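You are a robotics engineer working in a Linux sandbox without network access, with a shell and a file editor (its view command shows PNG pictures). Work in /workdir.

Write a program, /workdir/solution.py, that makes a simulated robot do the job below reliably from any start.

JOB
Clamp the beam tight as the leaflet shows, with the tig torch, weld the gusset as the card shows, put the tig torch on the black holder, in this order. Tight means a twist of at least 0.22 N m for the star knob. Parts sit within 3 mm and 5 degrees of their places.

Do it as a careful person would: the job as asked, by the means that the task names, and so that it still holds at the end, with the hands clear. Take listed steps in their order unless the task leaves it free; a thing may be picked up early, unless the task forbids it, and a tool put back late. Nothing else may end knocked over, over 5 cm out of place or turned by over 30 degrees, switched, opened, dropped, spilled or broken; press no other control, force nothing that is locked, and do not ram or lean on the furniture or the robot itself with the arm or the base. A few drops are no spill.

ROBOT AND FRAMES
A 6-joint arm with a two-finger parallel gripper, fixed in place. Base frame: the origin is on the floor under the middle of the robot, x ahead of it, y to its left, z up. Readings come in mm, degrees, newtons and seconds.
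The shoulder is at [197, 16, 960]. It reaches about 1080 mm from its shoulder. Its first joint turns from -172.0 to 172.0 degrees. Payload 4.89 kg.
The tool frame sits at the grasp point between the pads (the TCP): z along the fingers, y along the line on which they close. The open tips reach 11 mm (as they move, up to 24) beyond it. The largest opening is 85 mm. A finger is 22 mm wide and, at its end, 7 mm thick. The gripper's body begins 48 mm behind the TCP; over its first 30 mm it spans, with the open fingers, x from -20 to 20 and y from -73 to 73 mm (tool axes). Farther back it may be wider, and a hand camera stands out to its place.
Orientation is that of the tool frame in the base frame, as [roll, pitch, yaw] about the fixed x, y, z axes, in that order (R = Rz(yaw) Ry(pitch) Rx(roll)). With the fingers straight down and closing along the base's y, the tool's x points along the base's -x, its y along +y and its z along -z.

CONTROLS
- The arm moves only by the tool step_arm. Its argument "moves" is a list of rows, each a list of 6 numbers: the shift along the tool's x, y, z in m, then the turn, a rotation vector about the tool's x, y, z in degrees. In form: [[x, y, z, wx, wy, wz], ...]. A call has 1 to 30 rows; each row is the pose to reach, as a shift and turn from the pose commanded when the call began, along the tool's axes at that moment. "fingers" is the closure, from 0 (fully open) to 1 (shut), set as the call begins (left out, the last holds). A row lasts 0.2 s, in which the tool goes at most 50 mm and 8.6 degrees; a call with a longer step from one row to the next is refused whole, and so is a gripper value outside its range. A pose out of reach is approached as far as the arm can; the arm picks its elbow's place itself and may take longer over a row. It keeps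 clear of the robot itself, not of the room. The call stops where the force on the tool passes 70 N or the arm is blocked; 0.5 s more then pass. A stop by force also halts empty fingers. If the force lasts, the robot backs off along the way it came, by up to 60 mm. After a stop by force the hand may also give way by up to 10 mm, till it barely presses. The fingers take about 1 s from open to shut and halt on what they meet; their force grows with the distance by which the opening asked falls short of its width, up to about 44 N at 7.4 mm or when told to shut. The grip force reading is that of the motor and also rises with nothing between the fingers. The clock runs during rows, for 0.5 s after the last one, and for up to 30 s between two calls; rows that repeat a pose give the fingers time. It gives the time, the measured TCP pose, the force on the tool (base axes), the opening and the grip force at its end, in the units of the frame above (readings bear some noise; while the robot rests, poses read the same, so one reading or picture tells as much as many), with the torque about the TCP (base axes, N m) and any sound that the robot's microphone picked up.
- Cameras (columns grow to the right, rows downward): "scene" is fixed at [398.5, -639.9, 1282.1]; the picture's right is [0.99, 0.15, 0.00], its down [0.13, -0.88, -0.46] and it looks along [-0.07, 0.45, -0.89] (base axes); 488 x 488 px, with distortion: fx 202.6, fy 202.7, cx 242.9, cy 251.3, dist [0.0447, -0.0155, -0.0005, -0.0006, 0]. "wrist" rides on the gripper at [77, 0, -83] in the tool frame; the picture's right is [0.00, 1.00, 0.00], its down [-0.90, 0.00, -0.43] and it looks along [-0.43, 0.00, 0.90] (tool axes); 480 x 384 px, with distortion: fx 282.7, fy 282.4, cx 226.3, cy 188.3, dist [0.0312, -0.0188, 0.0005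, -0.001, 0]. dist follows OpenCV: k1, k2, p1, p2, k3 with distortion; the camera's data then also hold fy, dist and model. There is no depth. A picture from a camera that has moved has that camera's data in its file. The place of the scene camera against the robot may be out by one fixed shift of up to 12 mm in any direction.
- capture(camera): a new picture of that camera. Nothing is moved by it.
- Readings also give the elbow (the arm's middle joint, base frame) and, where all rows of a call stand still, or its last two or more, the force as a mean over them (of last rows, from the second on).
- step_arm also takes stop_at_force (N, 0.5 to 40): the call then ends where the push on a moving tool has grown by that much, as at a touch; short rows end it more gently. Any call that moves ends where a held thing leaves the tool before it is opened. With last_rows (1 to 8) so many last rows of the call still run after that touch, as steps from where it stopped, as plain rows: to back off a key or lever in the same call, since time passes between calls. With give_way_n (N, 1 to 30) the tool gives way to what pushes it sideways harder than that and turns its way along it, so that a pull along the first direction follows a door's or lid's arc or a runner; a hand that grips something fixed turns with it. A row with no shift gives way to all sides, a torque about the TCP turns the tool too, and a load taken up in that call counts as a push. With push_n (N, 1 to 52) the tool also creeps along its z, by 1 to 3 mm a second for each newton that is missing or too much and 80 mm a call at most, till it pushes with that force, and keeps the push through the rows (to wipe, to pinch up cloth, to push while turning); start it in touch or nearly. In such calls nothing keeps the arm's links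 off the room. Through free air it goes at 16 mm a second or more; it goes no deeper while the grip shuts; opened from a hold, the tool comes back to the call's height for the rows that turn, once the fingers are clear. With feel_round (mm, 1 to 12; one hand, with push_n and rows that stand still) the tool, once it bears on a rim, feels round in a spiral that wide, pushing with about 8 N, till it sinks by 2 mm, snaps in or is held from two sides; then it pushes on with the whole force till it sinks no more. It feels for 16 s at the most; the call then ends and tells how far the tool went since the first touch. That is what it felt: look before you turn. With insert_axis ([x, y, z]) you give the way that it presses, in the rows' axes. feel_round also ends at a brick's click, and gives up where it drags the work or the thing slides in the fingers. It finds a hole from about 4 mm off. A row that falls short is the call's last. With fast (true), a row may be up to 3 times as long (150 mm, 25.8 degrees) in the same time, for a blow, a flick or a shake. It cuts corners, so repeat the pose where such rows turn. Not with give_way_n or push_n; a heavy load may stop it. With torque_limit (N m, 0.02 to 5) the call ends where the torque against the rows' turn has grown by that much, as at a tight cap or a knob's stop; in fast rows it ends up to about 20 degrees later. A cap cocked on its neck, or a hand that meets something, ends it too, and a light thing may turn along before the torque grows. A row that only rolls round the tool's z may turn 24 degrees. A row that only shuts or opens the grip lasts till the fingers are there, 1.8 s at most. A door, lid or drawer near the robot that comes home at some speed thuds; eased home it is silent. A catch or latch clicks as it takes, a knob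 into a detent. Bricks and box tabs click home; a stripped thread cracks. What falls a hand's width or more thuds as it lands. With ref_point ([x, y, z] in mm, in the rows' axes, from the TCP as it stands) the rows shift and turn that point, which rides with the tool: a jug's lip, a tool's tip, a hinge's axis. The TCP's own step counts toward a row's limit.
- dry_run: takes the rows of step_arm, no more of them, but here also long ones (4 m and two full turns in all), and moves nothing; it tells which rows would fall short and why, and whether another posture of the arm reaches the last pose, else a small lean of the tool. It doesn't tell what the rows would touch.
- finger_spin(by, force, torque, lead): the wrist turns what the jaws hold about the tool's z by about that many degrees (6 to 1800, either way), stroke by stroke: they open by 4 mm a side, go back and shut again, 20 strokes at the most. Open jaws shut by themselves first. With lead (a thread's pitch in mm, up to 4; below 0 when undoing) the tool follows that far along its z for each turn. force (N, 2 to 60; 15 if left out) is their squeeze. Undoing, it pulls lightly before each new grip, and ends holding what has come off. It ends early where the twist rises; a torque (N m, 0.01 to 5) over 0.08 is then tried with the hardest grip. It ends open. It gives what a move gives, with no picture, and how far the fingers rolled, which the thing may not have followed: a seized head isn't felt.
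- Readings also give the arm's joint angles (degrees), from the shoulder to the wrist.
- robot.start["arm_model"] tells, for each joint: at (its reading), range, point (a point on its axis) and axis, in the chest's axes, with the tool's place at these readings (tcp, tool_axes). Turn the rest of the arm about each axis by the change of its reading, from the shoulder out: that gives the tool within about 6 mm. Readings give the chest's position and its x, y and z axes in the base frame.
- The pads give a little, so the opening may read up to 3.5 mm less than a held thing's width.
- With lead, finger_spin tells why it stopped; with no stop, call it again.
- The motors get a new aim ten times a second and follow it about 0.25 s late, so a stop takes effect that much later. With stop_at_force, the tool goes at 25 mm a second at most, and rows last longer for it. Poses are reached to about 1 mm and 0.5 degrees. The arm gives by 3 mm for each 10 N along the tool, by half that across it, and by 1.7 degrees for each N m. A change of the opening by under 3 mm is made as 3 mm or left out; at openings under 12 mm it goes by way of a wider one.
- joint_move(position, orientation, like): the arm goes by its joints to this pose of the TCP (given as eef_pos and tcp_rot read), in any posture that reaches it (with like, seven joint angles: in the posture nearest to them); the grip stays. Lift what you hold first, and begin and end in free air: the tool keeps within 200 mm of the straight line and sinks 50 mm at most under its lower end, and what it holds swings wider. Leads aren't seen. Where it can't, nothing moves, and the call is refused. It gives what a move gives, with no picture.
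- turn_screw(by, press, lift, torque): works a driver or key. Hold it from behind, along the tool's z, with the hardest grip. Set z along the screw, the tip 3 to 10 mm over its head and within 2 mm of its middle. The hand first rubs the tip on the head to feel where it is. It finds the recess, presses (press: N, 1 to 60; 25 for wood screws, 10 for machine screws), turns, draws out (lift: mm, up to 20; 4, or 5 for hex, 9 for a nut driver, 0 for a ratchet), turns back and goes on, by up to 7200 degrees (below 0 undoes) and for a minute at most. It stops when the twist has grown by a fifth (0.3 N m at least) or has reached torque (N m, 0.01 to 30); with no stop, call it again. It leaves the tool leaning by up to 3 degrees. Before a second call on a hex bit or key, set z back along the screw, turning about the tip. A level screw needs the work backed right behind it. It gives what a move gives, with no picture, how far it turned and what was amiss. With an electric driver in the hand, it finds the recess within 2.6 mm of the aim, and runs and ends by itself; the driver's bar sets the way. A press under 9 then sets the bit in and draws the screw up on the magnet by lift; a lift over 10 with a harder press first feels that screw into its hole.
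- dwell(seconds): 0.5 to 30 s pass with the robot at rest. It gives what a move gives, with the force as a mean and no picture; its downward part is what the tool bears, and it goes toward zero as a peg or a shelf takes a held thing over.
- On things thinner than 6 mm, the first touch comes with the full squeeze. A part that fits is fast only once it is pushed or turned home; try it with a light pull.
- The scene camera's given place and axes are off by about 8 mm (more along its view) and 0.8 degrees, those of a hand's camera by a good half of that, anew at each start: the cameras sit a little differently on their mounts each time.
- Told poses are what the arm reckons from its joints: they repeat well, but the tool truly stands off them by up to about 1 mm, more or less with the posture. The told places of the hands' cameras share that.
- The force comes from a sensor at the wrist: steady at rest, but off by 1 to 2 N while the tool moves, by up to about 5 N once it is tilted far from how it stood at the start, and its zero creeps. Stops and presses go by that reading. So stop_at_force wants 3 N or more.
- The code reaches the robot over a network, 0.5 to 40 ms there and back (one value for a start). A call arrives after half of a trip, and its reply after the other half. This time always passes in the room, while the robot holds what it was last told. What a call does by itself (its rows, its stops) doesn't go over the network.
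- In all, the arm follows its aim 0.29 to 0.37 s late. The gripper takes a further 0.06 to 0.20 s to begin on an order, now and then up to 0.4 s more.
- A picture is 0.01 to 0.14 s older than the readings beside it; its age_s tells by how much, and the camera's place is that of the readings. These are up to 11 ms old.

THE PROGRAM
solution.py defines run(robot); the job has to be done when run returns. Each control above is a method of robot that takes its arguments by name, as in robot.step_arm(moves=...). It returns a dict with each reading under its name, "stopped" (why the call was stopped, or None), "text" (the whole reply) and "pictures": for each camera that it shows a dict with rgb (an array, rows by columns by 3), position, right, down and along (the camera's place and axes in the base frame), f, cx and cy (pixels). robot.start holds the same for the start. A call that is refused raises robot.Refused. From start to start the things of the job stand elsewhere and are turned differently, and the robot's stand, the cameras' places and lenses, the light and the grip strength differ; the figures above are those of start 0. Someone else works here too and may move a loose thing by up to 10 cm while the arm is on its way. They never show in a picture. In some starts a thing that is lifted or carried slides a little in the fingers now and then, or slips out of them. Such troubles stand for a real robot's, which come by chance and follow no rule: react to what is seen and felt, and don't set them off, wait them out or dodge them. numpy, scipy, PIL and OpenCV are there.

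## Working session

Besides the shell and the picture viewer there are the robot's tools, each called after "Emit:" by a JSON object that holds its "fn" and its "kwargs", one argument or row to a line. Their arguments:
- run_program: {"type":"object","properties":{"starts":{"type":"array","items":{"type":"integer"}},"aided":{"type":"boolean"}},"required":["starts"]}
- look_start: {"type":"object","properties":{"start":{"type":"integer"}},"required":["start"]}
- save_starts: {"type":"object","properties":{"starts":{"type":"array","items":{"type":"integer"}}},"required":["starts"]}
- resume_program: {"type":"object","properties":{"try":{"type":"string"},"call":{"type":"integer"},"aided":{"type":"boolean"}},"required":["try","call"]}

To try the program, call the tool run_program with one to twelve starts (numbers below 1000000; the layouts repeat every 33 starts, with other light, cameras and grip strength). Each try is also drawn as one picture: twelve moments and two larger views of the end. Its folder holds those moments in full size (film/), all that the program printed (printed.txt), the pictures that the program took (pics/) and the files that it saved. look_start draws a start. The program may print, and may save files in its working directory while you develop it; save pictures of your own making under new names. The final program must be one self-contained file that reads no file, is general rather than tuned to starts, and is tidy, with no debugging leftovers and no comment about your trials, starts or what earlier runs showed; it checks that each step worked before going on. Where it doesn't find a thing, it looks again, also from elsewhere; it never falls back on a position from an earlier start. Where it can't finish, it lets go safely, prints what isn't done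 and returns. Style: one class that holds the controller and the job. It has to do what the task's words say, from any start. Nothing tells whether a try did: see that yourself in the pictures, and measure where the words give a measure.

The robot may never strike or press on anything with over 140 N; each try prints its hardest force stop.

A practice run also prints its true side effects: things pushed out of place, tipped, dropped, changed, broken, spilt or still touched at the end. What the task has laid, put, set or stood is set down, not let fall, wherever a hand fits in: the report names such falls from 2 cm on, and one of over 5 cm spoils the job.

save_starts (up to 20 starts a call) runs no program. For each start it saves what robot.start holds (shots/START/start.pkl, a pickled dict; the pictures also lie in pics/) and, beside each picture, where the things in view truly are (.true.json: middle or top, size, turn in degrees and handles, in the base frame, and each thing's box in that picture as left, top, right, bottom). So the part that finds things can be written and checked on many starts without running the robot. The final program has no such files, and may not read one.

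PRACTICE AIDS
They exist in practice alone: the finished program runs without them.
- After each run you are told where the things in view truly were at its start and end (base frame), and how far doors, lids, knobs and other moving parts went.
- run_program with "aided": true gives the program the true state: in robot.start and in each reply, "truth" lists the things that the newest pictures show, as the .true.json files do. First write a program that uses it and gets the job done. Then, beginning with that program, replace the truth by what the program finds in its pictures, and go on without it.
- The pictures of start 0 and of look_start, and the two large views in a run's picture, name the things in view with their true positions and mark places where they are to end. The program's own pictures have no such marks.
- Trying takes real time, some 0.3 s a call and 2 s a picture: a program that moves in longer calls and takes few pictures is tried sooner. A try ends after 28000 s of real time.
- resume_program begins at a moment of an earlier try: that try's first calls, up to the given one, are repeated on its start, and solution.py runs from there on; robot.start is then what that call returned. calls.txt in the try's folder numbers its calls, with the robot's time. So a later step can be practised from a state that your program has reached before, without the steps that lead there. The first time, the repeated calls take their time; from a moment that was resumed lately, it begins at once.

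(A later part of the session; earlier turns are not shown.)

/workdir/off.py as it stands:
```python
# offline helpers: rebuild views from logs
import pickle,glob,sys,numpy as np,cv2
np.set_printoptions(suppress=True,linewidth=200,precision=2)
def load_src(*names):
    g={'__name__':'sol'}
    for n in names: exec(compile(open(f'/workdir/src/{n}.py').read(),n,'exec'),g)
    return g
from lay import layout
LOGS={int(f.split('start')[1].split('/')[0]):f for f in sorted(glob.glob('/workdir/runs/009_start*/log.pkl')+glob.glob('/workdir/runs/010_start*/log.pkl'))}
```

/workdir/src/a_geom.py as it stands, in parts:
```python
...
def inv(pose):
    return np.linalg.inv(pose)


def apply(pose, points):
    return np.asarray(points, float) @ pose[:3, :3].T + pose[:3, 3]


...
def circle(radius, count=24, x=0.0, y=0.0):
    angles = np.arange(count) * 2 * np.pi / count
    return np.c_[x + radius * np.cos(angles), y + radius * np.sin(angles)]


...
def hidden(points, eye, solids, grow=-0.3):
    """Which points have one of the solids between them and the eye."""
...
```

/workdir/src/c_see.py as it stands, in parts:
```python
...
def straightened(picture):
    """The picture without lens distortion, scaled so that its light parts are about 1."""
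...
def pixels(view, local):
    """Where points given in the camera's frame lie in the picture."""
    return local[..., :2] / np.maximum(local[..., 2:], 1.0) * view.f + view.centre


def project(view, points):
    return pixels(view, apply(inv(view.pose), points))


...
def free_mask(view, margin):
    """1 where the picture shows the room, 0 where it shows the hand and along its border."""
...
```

```bash
cd /workdir && cat > show.sh <<'EOF'
#!/bin/bash
sed -E 's/ \| (joint angles|elbow|joints allow[^:]*|chest position|chest axes|tcp_rot|eef_pos): \[[^|]*//g; s/t: [0-9.]+ ?//; s/the force on the tool changed by as much as was asked; the commanded pose now lies on the row.s line, as far along as the tool got/FORCE/' "$1" | cut -c1-${2:-330}
EOF
chmod +x show.sh; ./show.sh runs/012_start7/dev.txt | grep -v 'FORCE$'
```

```text
[35 t=50] cal [ 2.4   3.24 -2.14 -0.43  0.27 -0.22] 0.1265619479495399 32 [ 601.59 -199.91  758.11    0.      0.     -0.04]
[52 t=83] 15 things
[52 t=83] ===== pin [ 50.5 130.  -14. ] from [106.1  466.98 -18.61   0.     0.    86.04] cost 0.04 open 30 24 plan s 9.8
[55 t=96] refit [-0.34 -0.24  0.01  0.    0.   -0.  ] 0.75
[59 t=104] gripped True 15.7 41.7 [0.0, 0.9, 0.3] err [ 0.45  0.5  -0.26  0.1   0.2   0.1 ]
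[61 t=109] in hand [-0.48  0.7   0.82 -0.37  0.91  0.  ] 0.74 32 w 15.7 F [0.8, 0.8, 0.6] [-0.11, 0.12, 0.0]
[67 t=116] settle [-0.58  0.31  0.29] 5 [-0.08 -0.49  0.39]
[68 t=118] down [-0.47 -0.07  4.49 -0.1   0.17 -0.16] F [0.0, 0.5, 0.7] [-0.1, -0.02, 0.0]
[69 t=118]    reply step_arm | tcp_rot: [-179.0, 1.7, -179.6] | wrist_force: [1.0, 0.6, 0.9] | mean force: [0.39, -0.5, 8.66] | wrist_torque: [-0.09, 0.07, -0.02] | width: 15.7 | grip_force: 41.8| elbow: [265.0, -66.0, 1326.1]| the tool went since the first touch: [-1.4, 0.3, 0.0]| chest axes: [[1.0, 0.0, 0.0], [0.0, 1.0, 0.0], 
[69 t=126] felt [-0.68 -0.36  4.31 -2.09 -0.18  0.53] F [1.0, 0.6, 0.9]
[74 t=130] truth [array([-0.14,  0.12,  0.39,  0.  ,  0.  , -2.96])]
[74 t=130] ===== pin [  50.5 -130.   -14. ] from [-238.64   81.75  -18.61    0.      0.     -1.96] cost 0.37 open 30 24 plan s 15.0
[77 t=147] refit [-0.09  0.47 -0.01  0.    0.   -0.  ] 0.87
[81 t=156] gripped True 16.0 42.5 [0.4, 0.4, 0.0] err [-0.4  -0.15 -0.21 -0.32  0.1   0.1 ]
[83 t=161] in hand [-0.51 -0.06  0.12 -0.44  0.45  0.  ] 0.62 31 w 16.0 F [0.0, 0.5, -0.7] [-0.08, 0.04, 0.03]
[89 t=168] settle [ 0.63  0.12 -0.02] 5 [0.73 0.72 0.08]
[90 t=171] down [-0.17  0.03  0.29  0.04  0.14  0.22] F [-0.5, 0.5, 0.6] [-0.1, 0.04, 0.02]
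[95 t=175] truth [array([ 0.  , -0.06,  0.39,  0.  ,  0.  ,  1.04])]
[95 t=175] ===== pin [-29.2 169.  -14. ] from [174.2  316.03 -18.61   0.     0.   -70.96] cost 0.01 open 30 24 plan s 6.2
[98 t=186] refit [ 0.64  0.36  0.02  0.    0.   -0.  ] 0.57
[102 t=193] gripped True 15.7 41.8 [0.8, 1.1, 0.5] err [-1.76  0.06 -0.15 -0.1   0.3   0.3 ]
[104 t=197] in hand [-0.29 -0.77  1.13 -0.24 -0.44 -0.  ] 0.75 31 w 15.7 F [0.6, 0.6, 0.1] [-0.08, 0.1, 0.01]
[110 t=203] settle [ 1.17  0.22 -0.4 ] 5 [ 0.47  0.32 -0.4 ]
[111 t=207] down [-0.17 -0.4   0.41 -0.22 -0.04  0.24] F [0.9, 0.3, 0.5] [-0.04, 0.14, 0.01]
[116 t=211] truth [array([0.11, 0.5 , 0.39, 0.  , 0.  , 0.04])]
[116 t=211] ===== pin [ -29.2 -169.   -14. ] from [160.45 -57.98 -18.61   0.     0.   -19.96] cost 0.09 open 30 24 plan s 8.3
[119 t=222] refit [-0.05 -0.76  0.02  0.    0.    0.  ] 0.59
[123 t=230] gripped True 16.0 42.1 [0.8, 0.3, 0.9] err [-0.46  0.4  -0.95 -0.1  -0.1  -0.1 ]
[125 t=234] in hand [-0.24  0.5   0.95 -0.19  0.29 -0.  ] 0.73 33 w 16.0 F [0.4, 0.9, -0.4] [-0.14, 0.07, 0.01]
[131 t=240] settle [0.32 0.42 1.01] 5 [ 0.32 -0.68 -0.69]
[132 t=244] down [ 0.57 -0.23  0.31 -0.21  0.24  0.34] F [1.0, 0.6, 0.4] [-0.12, 0.13, 0.01]
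[137 t=248] truth [array([-0.04, -0.29,  0.39,  0.  ,  0.  ,  0.04])]
[137 t=248] ===== pin [-50.5 130.  -14. ] from [ 105.2   318.98  -18.61   -0.     -0.   -120.96] cost 0.55 open 30 24 plan s 5.1
[140 t=257] refit [-0.22  0.47  0.02  0.    0.   -0.  ] 0.81
[144 t=267] gripped True 16.0 41.4 [0.7, 0.1, 0.1] err [-0.17  0.51 -0.04  0.18  0.2   0.1 ]
[146 t=271] in hand [ 0.17 -0.66 -0.2  -0.17 -1.01 -0.  ] 0.82 32 w 16.0 F [0.2, 0.3, -0.5] [-0.06, 0.04, 0.04]
[152 t=277] settle [-0.04  0.78  0.11] 5 [ 0.26 -0.22  0.41]
[153 t=281] down [-0.1   0.17  0.61 -0.    0.   -0.36] F [0.5, 0.8, 0.4] [-0.11, 0.1, 0.04]
[158 t=285] truth [array([0.21, 0.02, 0.39, 0.  , 0.  , 0.04])]
[158 t=285] ===== pin [ -50.5 -130.   -14. ] from [  13.13  424.92  -18.61   -0.     -0.   -145.96] cost 0.62 open 30 24 plan s 2.7
[161 t=291] refit [-0.49  0.31  0.02  0.    0.   -0.  ] 0.75
[165 t=301] gripped True 15.7 42.2 [0.8, 0.0, 0.3] err [ 0.14  0.6   0.75 -0.2   0.   -0.  ]
[167 t=308] in hand [ 1.12 -0.6   1.4   0.43 -0.41  0.  ] 0.83 34 w 15.7 F [0.9, 0.2, -0.4] [-0.04, 0.12, 0.01]
[172 t=313] settle [ 0.59  0.27 -0.29] 4 [-0.21 -0.03  0.11]
[173 t=316] down [0.17 0.2  0.61 0.14 0.04 0.14] F [1.3, 0.0, 0.3] [-0.04, 0.18, 0.01]
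[178 t=320] truth [array([-0.03,  0.12,  0.39,  0.  ,  0.  ,  0.04])]
[178 t=320] ===== square tube [-29.   0.   0.] from [-183.6    14.79  -18.61    0.      0.     -0.96] cost 0.12 open 39 33 plan s 0.2
[183 t=326] refit [-0.49  0.47 -0.22  0.    0.   -0.14] 0.54
[187 t=334] gripped False 0.0 33.8 [1.5, 0.5, 0.0] err [ -0.48   0.19 -19.99  -0.1    0.1    0.16]
[189 t=337] in hand [-0.88 -0.   -0.61 -1.26 -0.95 -0.23] 0.08 64 w 0.0 F [1.3, 0.9, 0.3] [-0.15, 0.18, 0.01]
[192 t=340] settle [-0.    0.07  0.07] 2 [0.1  0.17 0.07]
[193 t=346] down [-0.51  0.17 -3.33 -0.   -0.1  -0.1 ] F [1.0, 0.8, -0.1] [-0.12, 0.16, 0.01]
[198 t=351] truth []
[198 t=351] ===== flat bar [37.5  0.   0. ] from [-34.74 224.89 -18.61   0.     0.   -87.96] cost 1.84 open 14 16 plan s 2.4
[203 t=361] refit [ 0.39  0.43 -0.09  0.    0.   -0.43] 0.51
[207 t=372] gripped True 8.0 42.0 [2.7, 0.6, -0.1] err [-0.17  0.57 -0.8   0.1  -0.1   0.17]
[209 t=377] in hand [-0.19  0.05 -0.62  4.1  -0.13 -0.43] 0.79 49 w 8.0 F [0.7, 0.7, -4.7] [-0.11, 0.11, 0.03]
[215 t=383] settle [-0.24  1.01 -0.1 ] 5 [ 1.06 -0.19  0.1 ]
[216 t=389] down [-0.82  0.59 -0.9   0.    0.1  -0.09] F [0.8, 0.7, -3.0] [-0.13, 0.12, 0.02]
[221 t=393] truth [array([-0.91, -0.94, -0.61,  0.  ,  0.  ,  0.04])]
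[221 t=393] ===== rib [  8.5 145.    0. ] from [-94.79 297.85 -18.61   0.     0.   -33.96] cost 0.13 open 39 33 plan s 0.2
[224 t=399] refit [ 0.02  0.27  0.07  0.    0.   -0.53] 0.71
[228 t=406] gripped True 24.8 41.6 [1.3, 0.4, 0.1] err [ 0.9   1.29 -0.99 -0.   -0.1  -0.03]
[230 t=409] in hand [-0.27 -0.15 -0.55 -1.5  -0.2  -0.13] 0.81 49 w 24.8 F [1.4, 1.0, -0.6] [-0.16, 0.23, 0.02]
[236 t=416] settle [-0.84  0.19 -0.14] 5 [ 0.26  0.39 -0.14]
[237 t=421] down [-0.02  0.16 -0.54 -0.    0.2   0.31] F [0.9, 0.3, 0.7] [-0.09, 0.17, 0.03]
[242 t=425] truth [array([ 0.08, -0.18, -0.61,  0.  ,  0.  ,  0.04])]
[242 t=425] ===== rib [   8.5 -145.     0. ] from [-230.77  278.75  -18.61    0.      0.      9.04] cost 0.24 open 39 33 plan s 0.1
[245 t=430] refit [ 0.25 -0.05  0.12  0.    0.    0.25] 0.8
[249 t=436] gripped True 24.8 42.1 [1.6, 0.8, 0.1] err [-0.81 -0.08  0.45 -0.1  -0.    0.15]
[251 t=443] in hand [-0.36 -0.07 -0.59 -1.62 -0.09 -0.09] 0.8 48 w 24.8 F [0.7, 0.3, -0.6] [-0.06, 0.1, 0.03]
[253 t=445] settle [-0.96  0.63  0.3 ] 1 [ 0.24 -0.27  0.  ]
[254 t=450] down [ 0.36  0.64 -0.5  -0.    0.   -0.11] F [-0.2, 1.1, 4.7] [-0.04, 0.11, 0.03]
[259 t=454] truth [array([ 0.08,  1.01, -0.61,  0.  ,  0.  ,  0.04])]
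[259 t=454] ===== gusset [ 8.5  0.  21. ] from [-59.89 445.87 -18.11   0.     0.    39.04] cost 0.07 open 34 28 plan s 0.4
[262 t=460] refit [0.38 0.08 0.21 0.   0.   0.08] 0.77
[266 t=468] gripped True 20.0 41.7 [0.7, -0.3, 0.6] err [-1.32 -0.05  1.01  0.   -0.1   0.38]
[267 t=468]    reply step_arm | tcp_rot: [179.8, -0.2, -143.3] | wrist_force: [0.8, 0.7, 0.1] | wrist_torque: [-0.13, 0.13, 0.02] | width: 0.0 | grip_force: 33.6| elbow: [196.1, 31.0, 1361.1]| chest position: [-0.2, -0.0, 960.1]| stopped in row 7: the held thing left the tool; the commanded pose is now the measured one
[268 t=470] in hand [ 2.31  2.12  0.05  2.    1.12 -0.48] 0.15 79 w 0.0 F [0.8, 0.7, 0.1] [-0.13, 0.13, 0.02]
[269 t=475] settle [-0.09 -0.06  0.2 ] 0 [-0.09 -0.06  0.2 ]
[270 t=478] down [-0.04  0.09 -2.8  -0.1  -0.1   0.11] F [0.4, 0.8, 0.4] [-0.14, 0.05, 0.02]
[275 t=482] truth []
[275 t=482] ===== strap [  8.5 105.   25. ] from [  50.62 -301.06  -18.11   -0.     -0.   -101.96] cost 0.08 open 36 30 plan s 0.3
[278 t=486] refit [ 0.41  0.55 -0.26  0.    0.   -0.1 ] 0.81
[282 t=493] gripped True 22.1 41.9 [0.8, 0.7, 0.0] err [ 0.28  0.57  0.54  0.1   0.1  -0.  ]
[284 t=499] in hand [-0.4  -0.17 -0.44 -0.14 -0.05  0.  ] 0.93 76 w 22.1 F [0.9, 0.3, -2.2] [-0.06, 0.15, 0.01]
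[290 t=505] settle [-0.65  0.07 -0.18] 5 [-1.05  0.27 -0.28]
[291 t=509] down [ 0.36 -0.15 -0.17  0.2   0.4  -0.46] F [0.7, 0.6, 1.2] [-0.12, 0.05, 0.02]
[296 t=514] truth [array([ 0.08, -0.16, -4.11,  0.  ,  0.  , -0.96])]
[296 t=514] ===== strap [   8.5 -105.    25. ] from [ -69.39 -291.14  -18.11    0.      0.    -56.96] cost 0.29 open 36 30 plan s 0.2
[299 t=520] refit [ 0.02 -0.12 -0.14  0.    0.   -0.24] 0.88
[303 t=527] gripped True 22.1 42.3 [0.6, 1.5, 0.0] err [ 1.29  0.37 -0.24 -0.1   0.   -0.04]
[305 t=533] in hand [ 0.35 -1.09 -0.44 -0.04  0.27  0.01] 0.91 77 w 22.1 F [0.9, 0.5, -1.7] [-0.07, 0.15, 0.01]
[311 t=539] settle [ 0.47  0.71 -0.66] 5 [-0.43  0.11  0.04]
[312 t=544] down [-0.01  0.07 -0.06  0.1  -0.2  -0.2 ] F [1.0, 0.7, -1.7] [-0.13, 0.15, 0.02]
[317 t=548] truth [array([-0.08,  0.01, -4.11,  0.  ,  0.  ,  0.04])]
[317 t=548] ===== star knob [  8.5 105.   37. ] from [-132.48 -154.18  -18.61    0.      0.    179.04] cost 0.07 open 46 40 plan s 0.6
[320 t=552] refit [ 0.35 -0.08 -0.08  0.    0.    0.2 ] 0.67
[324 t=559] gripped True 35.2 41.5 [0.3, 0.8, 0.4] err [-1.3  -0.1  -0.01 -0.1  -0.5  -0.3 ]
[326 t=563] in hand [-0.69  0.72 -1.04 -1.82 -1.22  0.05] 0.63 74 w 35.2 F [0.9, 0.5, 0.1] [-0.09, 0.14, 0.01]
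[330 t=567] settle [-1.29 -0.2  -1.5 ] 3 [ 0.21  0.1  -0.1 ]
[331 t=568] down [-0.05  0.47  7.    0.17  0.1   0.14] F [0.9, 1.3, 0.7] [-0.18, 0.17, 0.02]
[332 t=568]    reply step_arm | tcp_rot: [-180.0, 1.3, -180.0] | wrist_force: [1.1, 0.5, 1.6] | mean force: [1.34, -0.08, 8.49] | wrist_torque: [-0.12, 0.17, 0.03] | width: 35.2 | grip_force: 41.9| elbow: [209.0, -59.0, 1353.8]| the tool went since the first touch: [-0.2, 0.0, 0.0]| chest axes: [[1.0, 0.0, 0.0], [0.0, 1.0, 0.0],
[332 t=574] felt [-0.08  0.64  7.    0.74  0.32 -0.26] F [1.1, 0.5, 1.6]
[334 t=574]    reply finger_spin | tcp_rot: [-180.0, -1.2, -0.2] | wrist_force: [0.6, 0.8, 0.5] | mean force: [0.84, 0.78, 0.51] | wrist_torque: [-0.14, 0.11, 0.01] | width: 51.5 | grip_force: 0.1| elbow: [210.0, -59.2, 1352.9]| chest axes: [[1.0, 0.0, 0.0], [0.0, 1.0, 0.0], [0.0, 0.0, 1.0]] | fingers rolled: 1080.0 | strokes: 7
[334 t=647] spun [ -0.05   1.12   4.93   1.47  -2.23 179.52]
[335 t=647]    reply finger_spin | tcp_rot: [179.7, -1.1, 10.2] | wrist_force: [1.5, 0.7, -0.3] | mean force: [1.44, 0.51, -0.37] | wrist_torque: [-0.1, 0.21, 0.0] | width: 51.5 | grip_force: 0.1| elbow: [210.9, -59.1, 1352.9]| chest axes: [[1.0, 0.0, 0.0], [0.0, 1.0, 0.0], [0.0, 0.0, 1.0]] | fingers rolled: 890.0 | strokes: 6
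[335 t=716] spun [   0.47    0.71    3.72   -1.13    2.12 -170.04]
[336 t=716]    reply finger_spin | tcp_rot: [179.2, -1.1, 0.0] | wrist_force: [0.8, 0.9, 0.4] | mean force: [0.96, 1.18, 0.59] | wrist_torque: [-0.14, 0.14, 0.0] | width: 51.5 | grip_force: 0.0| elbow: [212.1, -58.8, 1352.9]| chest axes: [[1.0, 0.0, 0.0], [0.0, 1.0, 0.0], [0.0, 0.0, 1.0]] | fingers rolled: 910.0 | strokes: 6
[336 t=785] spun [  1.27   1.58   2.73   0.31  -2.72 179.72]
[340 t=789] truth [array([ 0.15, -0.09, -2.61,  0.  ,  0.  , -3.96])]
[340 t=789] ===== star knob [   8.5 -105.    37. ] from [ 104.54 -186.02  -18.61    0.      0.    128.04] cost 0.11 open 46 40 plan s 0.2
[343 t=796] refit [ 0.13 -0.59 -0.05  0.    0.   -0.08] 0.62
[347 t=803] gripped True 35.2 42.2 [0.9, 1.1, 0.7] err [ 0.15  0.26  0.41 -0.2   0.3  -0.08]
[349 t=806] in hand [ 0.03 -0.76 -1.03  0.78 -0.78  0.54] 0.64 74 w 35.2 F [1.0, 0.6, 0.1] [-0.1, 0.16, 0.01]
[350 t=806] settle [-0.22  0.24 -0.07] 0 [-0.22  0.24 -0.07]
[351 t=808] down [-0.17 -0.5   6.93  0.04 -0.14  0.06] F [0.6, 1.2, 0.4] [-0.17, 0.07, 0.01]
[352 t=808]    reply step_arm | tcp_rot: [179.7, -0.5, 180.0] | wrist_force: [0.7, 1.2, 0.4] | mean force: [2.02, 1.49, 7.53] | wrist_torque: [-0.2, 0.11, 0.01] | width: 35.2 | grip_force: 42.0| elbow: [224.8, -136.1, 1327.0]| the tool went since the first touch: [0.1, 0.0, 0.0]| chest axes: [[1.0, 0.0, 0.0], [0.0, 1.0, 0.0], [0
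[352 t=812] felt [-0.14 -0.45  6.93  0.12 -0.19 -0.04] F [0.7, 1.2, 0.4]
[354 t=812]    reply finger_spin | tcp_rot: [-180.0, 0.5, -9.2] | wrist_force: [0.9, 0.6, 0.2] | mean force: [0.95, 0.57, 0.05] | wrist_torque: [-0.1, 0.14, 0.0] | width: 51.5 | grip_force: 0.1| elbow: [227.0, -136.0, 1327.2]| chest axes: [[1.0, 0.0, 0.0], [0.0, 1.0, 0.0], [0.0, 0.0, 1.0]] | fingers rolled: 910.0 | strokes: 6
[354 t=872] spun [  0.76   1.09   4.15  -0.92  -0.82 170.76]
[355 t=872]    reply finger_spin | tcp_rot: [-179.9, 0.4, -9.3] | wrist_force: [1.1, 1.3, -0.2] | mean force: [1.13, 1.18, -0.23] | wrist_torque: [-0.19, 0.16, 0.01] | width: 51.5 | grip_force: 0.0| elbow: [227.1, -137.1, 1326.0]| chest axes: [[1.0, 0.0, 0.0], [0.0, 1.0, 0.0], [0.0, 0.0, 1.0]] | fingers rolled: 900.0 | strokes: 
[355 t=941] spun [  0.17   1.36   2.34  -0.96  -0.61 170.66]
[356 t=941]    reply finger_spin | tcp_rot: [-179.6, 0.7, -9.1] | wrist_force: [0.8, 0.5, 0.4] | mean force: [0.85, 0.01, -0.03] | wrist_torque: [-0.09, 0.13, 0.01] | width: 51.5 | grip_force: 0.1| elbow: [228.1, -138.0, 1325.0]| chest axes: [[1.0, 0.0, 0.0], [0.0, 1.0, 0.0], [0.0, 0.0, 1.0]] | fingers rolled: 900.0 | strokes: 6
[356 t=1010] spun [  0.92   1.67   0.25  -1.59  -0.72 170.85]
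[360 t=1014] truth [array([ -0.07,   0.06,  -1.61,   0.  ,   0.  , 172.04])]
```

View /workdir/runs/012_start7/film.png

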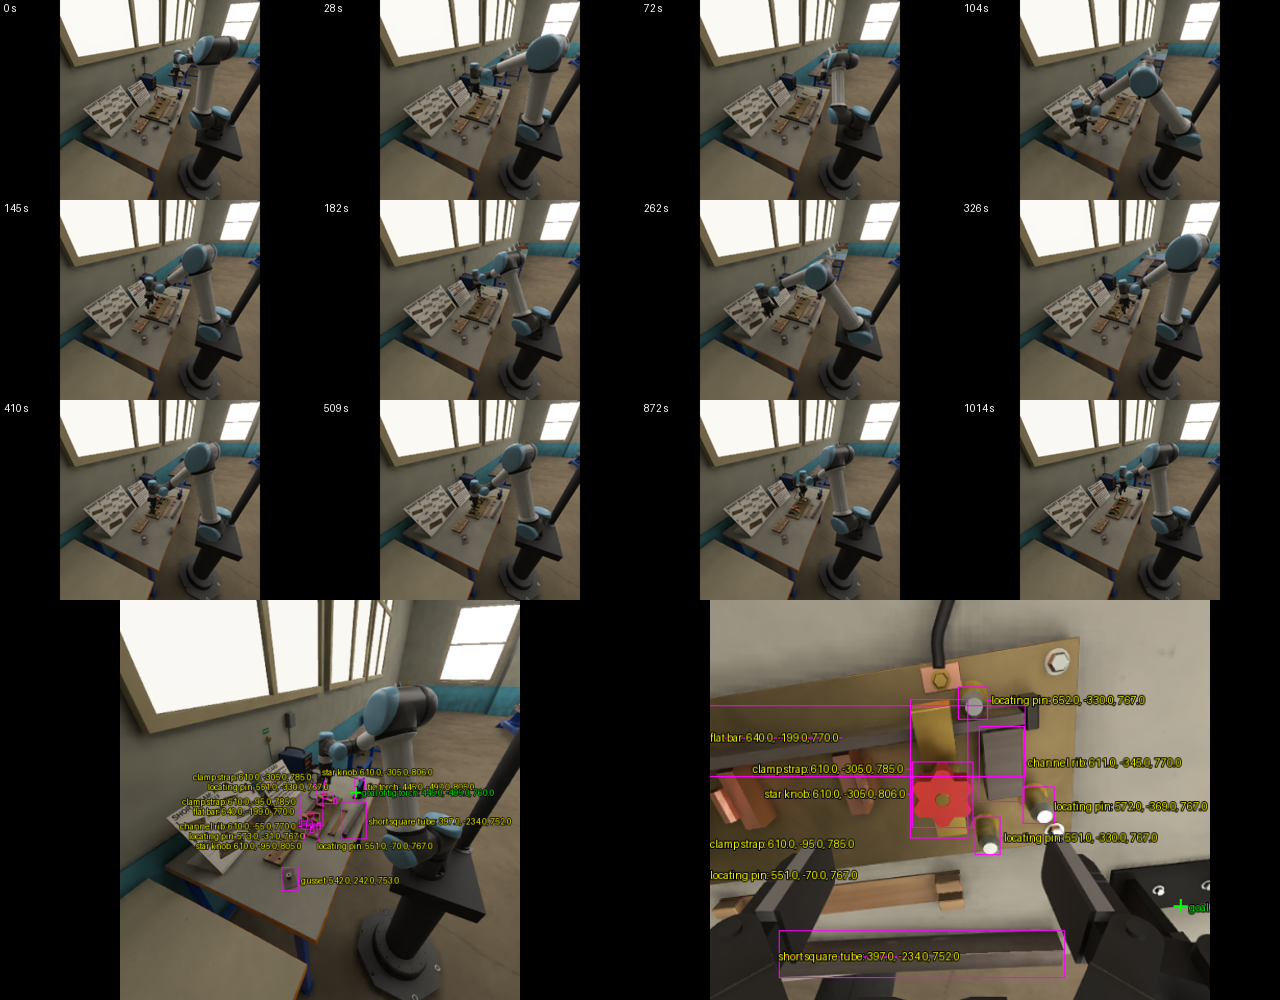

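```bash
cd /workdir && grep -E 'finger_spin|first touch' runs/012_start7/dev.txt | sed -E 's/.*(chest axes[^|]*)//' | cut -c1-400; sed -n '180,190p;262,270p;330,337p' runs/012_start7/calls.txt | cut -c1-220; cat > lv.py <<'EOF'
import pickle,sys,cv2,numpy as np
# lv.py run cols scale pattern [first last]
L=pickle.load(open(sys.argv[1]+'/log.pkl','rb')); cols=int(sys.argv[2]); sc=float(sys.argv[3])
import re
E=[e for e in L if re.search(sys.argv[4],e['tag'])]
if len(sys.argv)>5: E=[e for e in E if int(sys.argv[5])<=e['call']<=int(sys.argv[6])]
ims=[]
for e in E:
    im=cv2.resize(np.array(e['pic']['rgb'],np.uint8)[::-1,::-1,::-1].copy(),None,fx=sc,fy=sc,interpolation=cv2.INTER_CUBIC if sc>1 else cv2.INTER_AREA)
    cv2.putText(im,f"{e['call']} {e['tag']}",(3,14),0,.5,(0,255,255),1); ims.append(im)
while len(ims)%cols: ims.append(ims[0]*0)
cv2.imwrite('v/a.png',np.vstack([np.hstack(ims[i:i+cols]) for i in range(0,len(ims),cols)]))
EOF
python3 lv.py runs/012_start7 4 1 'held'
```

```text
| stopped in row 3: it sank and bears again, or is held from two sides; the commanded pose is now the measured one
| stopped in row 3: it sank and bears again, or is held from two sides; the commanded pose is now the measured one
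| fingers rolled: 1080.0 | strokes: 7
| fingers rolled: 890.0 | strokes: 6
| fingers rolled: 910.0 | strokes: 6
| stopped in row 3: it sank and bears again, or is held from two sides; the commanded pose is now the measured one
| fingers rolled: 910.0 | strokes: 6
| fingers rolled: 900.0 | strokes: 6
| fingers rolled: 900.0 | strokes: 6
180 323.8 s step_arm
181 323.8 s capture
182 326.0 s step_arm
183 326.0 s capture
184 327.8 s step_arm
185 331.1 s step_arm
186 332.9 s step_arm
187 334.4 s step_arm
188 337.3 s step_arm
189 337.4 s capture
190 338.3 s step_arm
262 459.9 s capture
263 461.9 s step_arm
264 464.1 s step_arm
265 466.6 s step_arm
266 467.8 s step_arm
267 470.0 s step_arm
268 470.0 s capture
269 475.1 s step_arm
270 477.6 s step_arm
330 566.7 s step_arm
331 568.5 s step_arm
332 574.5 s step_arm
333 574.5 s capture
334 647.0 s finger_spin
335 716.2 s finger_spin
336 785.1 s finger_spin
337 786.2 s step_arm
```

View /workdir/v/a.png

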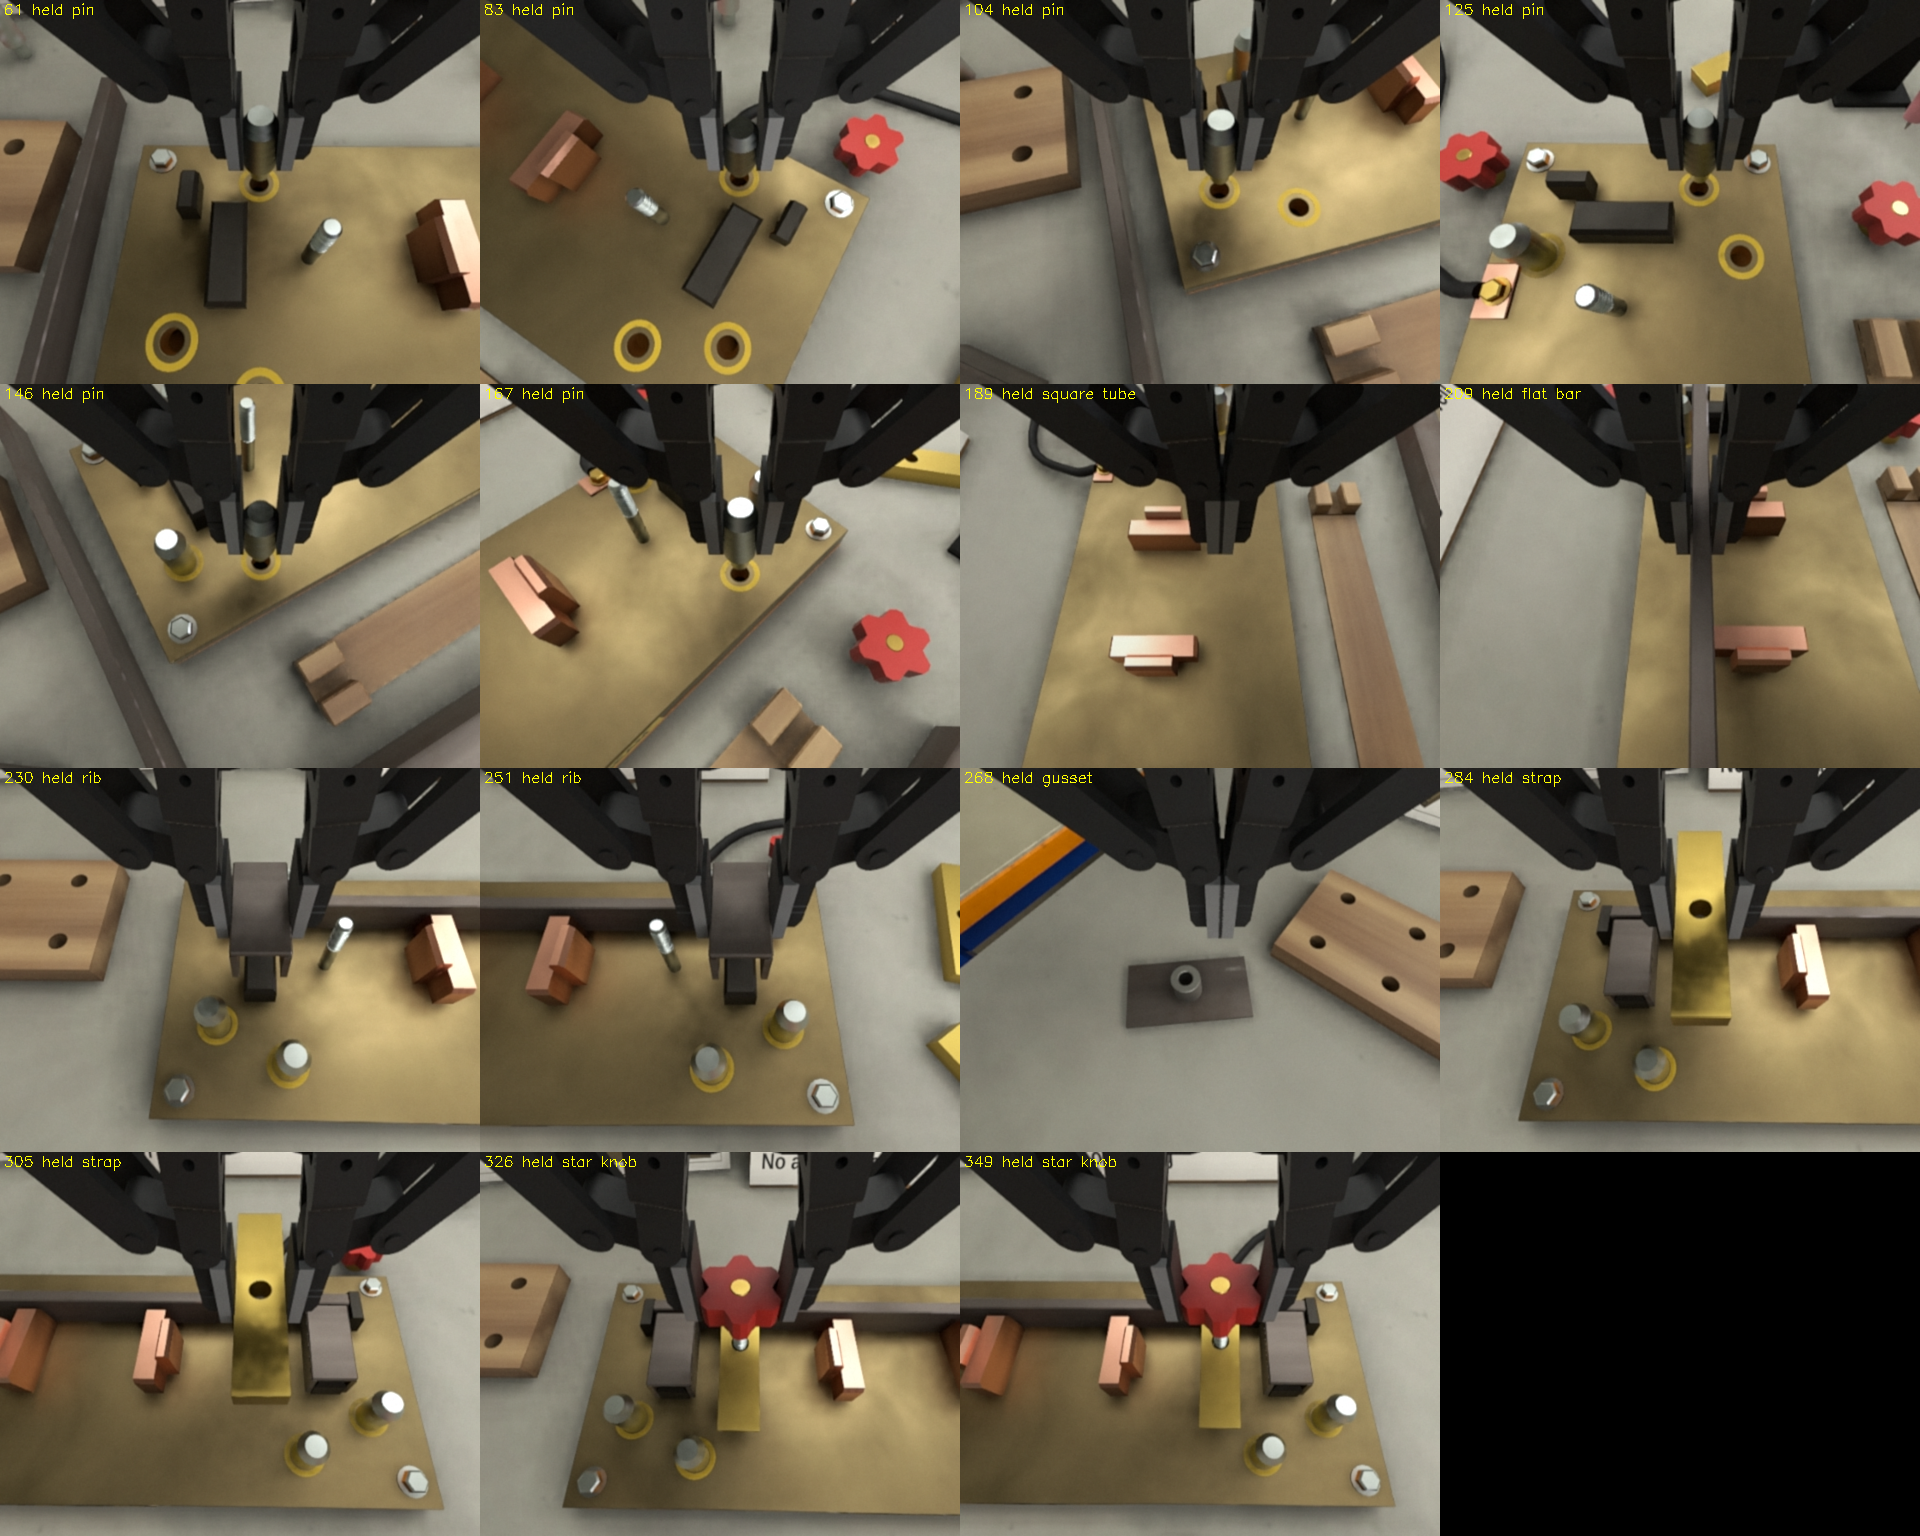

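```bash
cd /workdir && python3 lv.py runs/012_start7 2 2 'torch'
```

```text
(no output)
```

View /workdir/v/a.png

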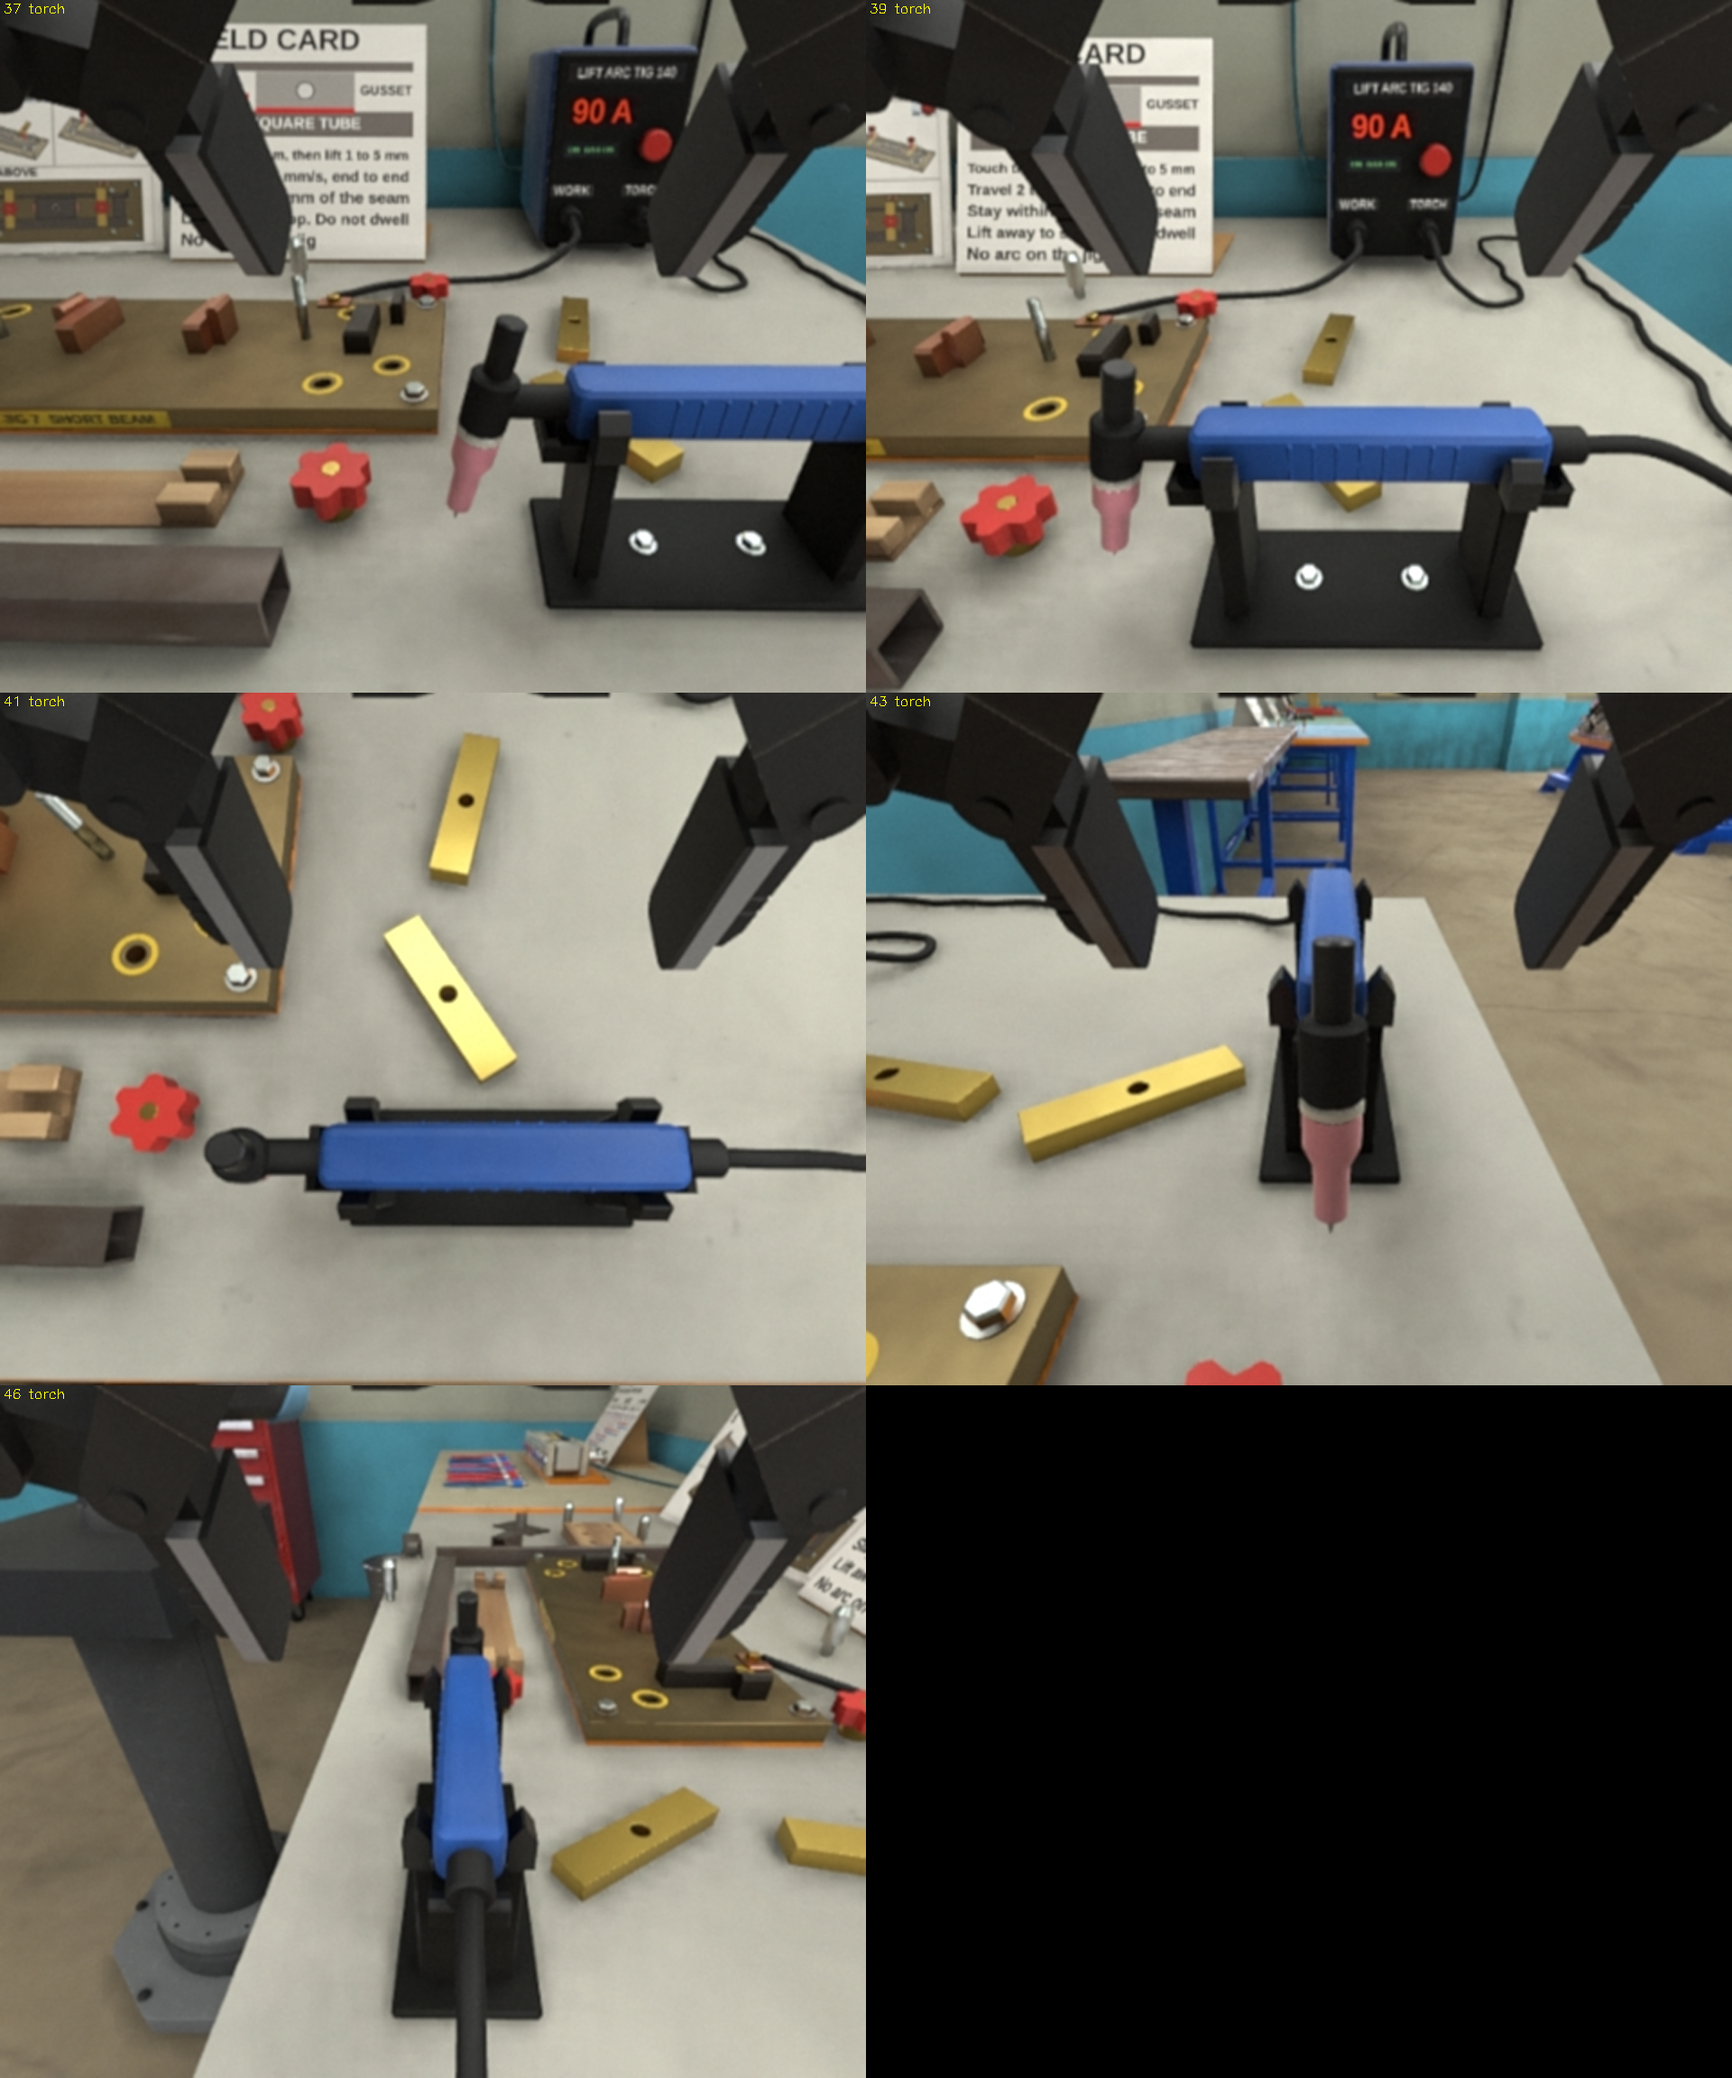

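```bash
cd /workdir && cat > lg.py <<'EOF'
from off import *
globals().update({k:v for k,v in load_src('a_geom','b_arm','b2_cell','c_see','d_job').items() if k!='__name__'})
def view_of(e):
    p=e['pic']; v=Record(image=straightened(p),f=p['f'],centre=np.array([p['cx'],p['cy']]),pose=e['pose'],tool=e['tool'],opening=e['opening'],tag=e['tag'],call=e['call'],hold=e['hold'],truth=e['truth'],frame=e['frame'])
    v.free=free_mask(v,4); return v
def logviews(run,pat=''):
    import re
    return [view_of(e) for e in pickle.load(open(f'/workdir/runs/{run}/log.pkl','rb')) if re.search(pat,e['tag'])]
def rect(v,o,ex,ey,w,h,res,tick=10):
    X,Y=np.meshgrid(np.arange(0,w,res),np.arange(0,h,res)); P=np.array(o)+X[...,None]*np.array(ex)+Y[...,None]*np.array(ey)
    im=cv2.remap(v.image,project(v,P).astype(np.float32),None,cv2.INTER_CUBIC); im=(np.clip(im*0.8,0,1)**0.7*255).astype(np.uint8)[...,::-1].copy()
    for a in np.arange(0,w,tick):
        cv2.putText(im,f'{(np.array(o)+a*np.array(ex))@np.abs(ex):.0f}',(int(a/res),10),0,.33,(0,0,255),1)
        for b in np.arange(0,h,tick): cv2.circle(im,(int(a/res),int(b/res)),1,(0,255,0),-1)
    for b in np.arange(tick,h,tick): cv2.putText(im,f'{(np.array(o)+b*np.array(ey))@np.abs(ey):.0f}',(0,int(b/res)),0,.33,(0,0,255),1)
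    return im
def draw(v,shape,pose,im,scale,off,col=(0,255,0)):
    rel=inv(v.pose)@pose; s=shape.samples; eye=inv(rel)[:3,3]
    a,b=(((eye-s[:,:3])*s[:,k:k+3]).sum(1)>0 for k in(6,9))
    s=s[(a!=b)|(a&b&(s[:,12]==0))]; s=s[~hidden(s[:,:3],eye,shape.solids)]
    for u in (pixels(v,apply(rel,s[:,:3]))-off+0.5)*scale-0.5:
        if np.abs(u).max()<5000: cv2.circle(im,tuple(int(k) for k in (u*16).round()),14,col,-1,cv2.LINE_AA,4)
def crop(v,p,half,size=300):
    c=project(v,p); h=int(half*v.f/apply(inv(v.pose),p)[2]); off=np.round(c).astype(int)-h
    im=cv2.getRectSubPix(v.image,(2*h+1,2*h+1),tuple(map(float,off+h))); sc=size/(2*h+1)
    return np.clip(cv2.resize(im,(size,size),interpolation=cv2.INTER_CUBIC)*190,0,255).astype(np.uint8)[...,::-1].copy(),sc,off
def grid(ims,cols,out='/workdir/v/a.png'):
    h=max(i.shape[0] for i in ims); w=max(i.shape[1] for i in ims)
    M=np.zeros((h*((len(ims)+cols-1)//cols),w*cols,3),np.uint8)
    for k,i in enumerate(ims): M[k//cols*h:k//cols*h+i.shape[0],k%cols*w:k%cols*w+i.shape[1]]=i
    cv2.imwrite(out,M)
EOF
cat > t6.py <<'EOF'
from lg import *
V=logviews('012_start7','torch')
grid([rect(V[0],(-156.5,-190,100),(0,-1,0),(0,0,-1),220,110,.25),rect(V[1],(-156.5,-190,100),(0,-1,0),(0,0,-1),220,110,.25),rect(V[1],(-167.5,-190,100),(0,-1,0),(0,0,-1),220,110,.25),rect(V[1],(-178,-190,100),(0,-1,0),(0,0,-1),220,110,.25),rect(V[2],(-110,-190,70),(0,-1,0),(-1,0,0),220,110,.25),rect(V[3],(-110,-215,100),(-1,0,0),(0,0,-1),110,110,.25)],2)
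EOF
python3 t6.py
```

```text
(no output)
```

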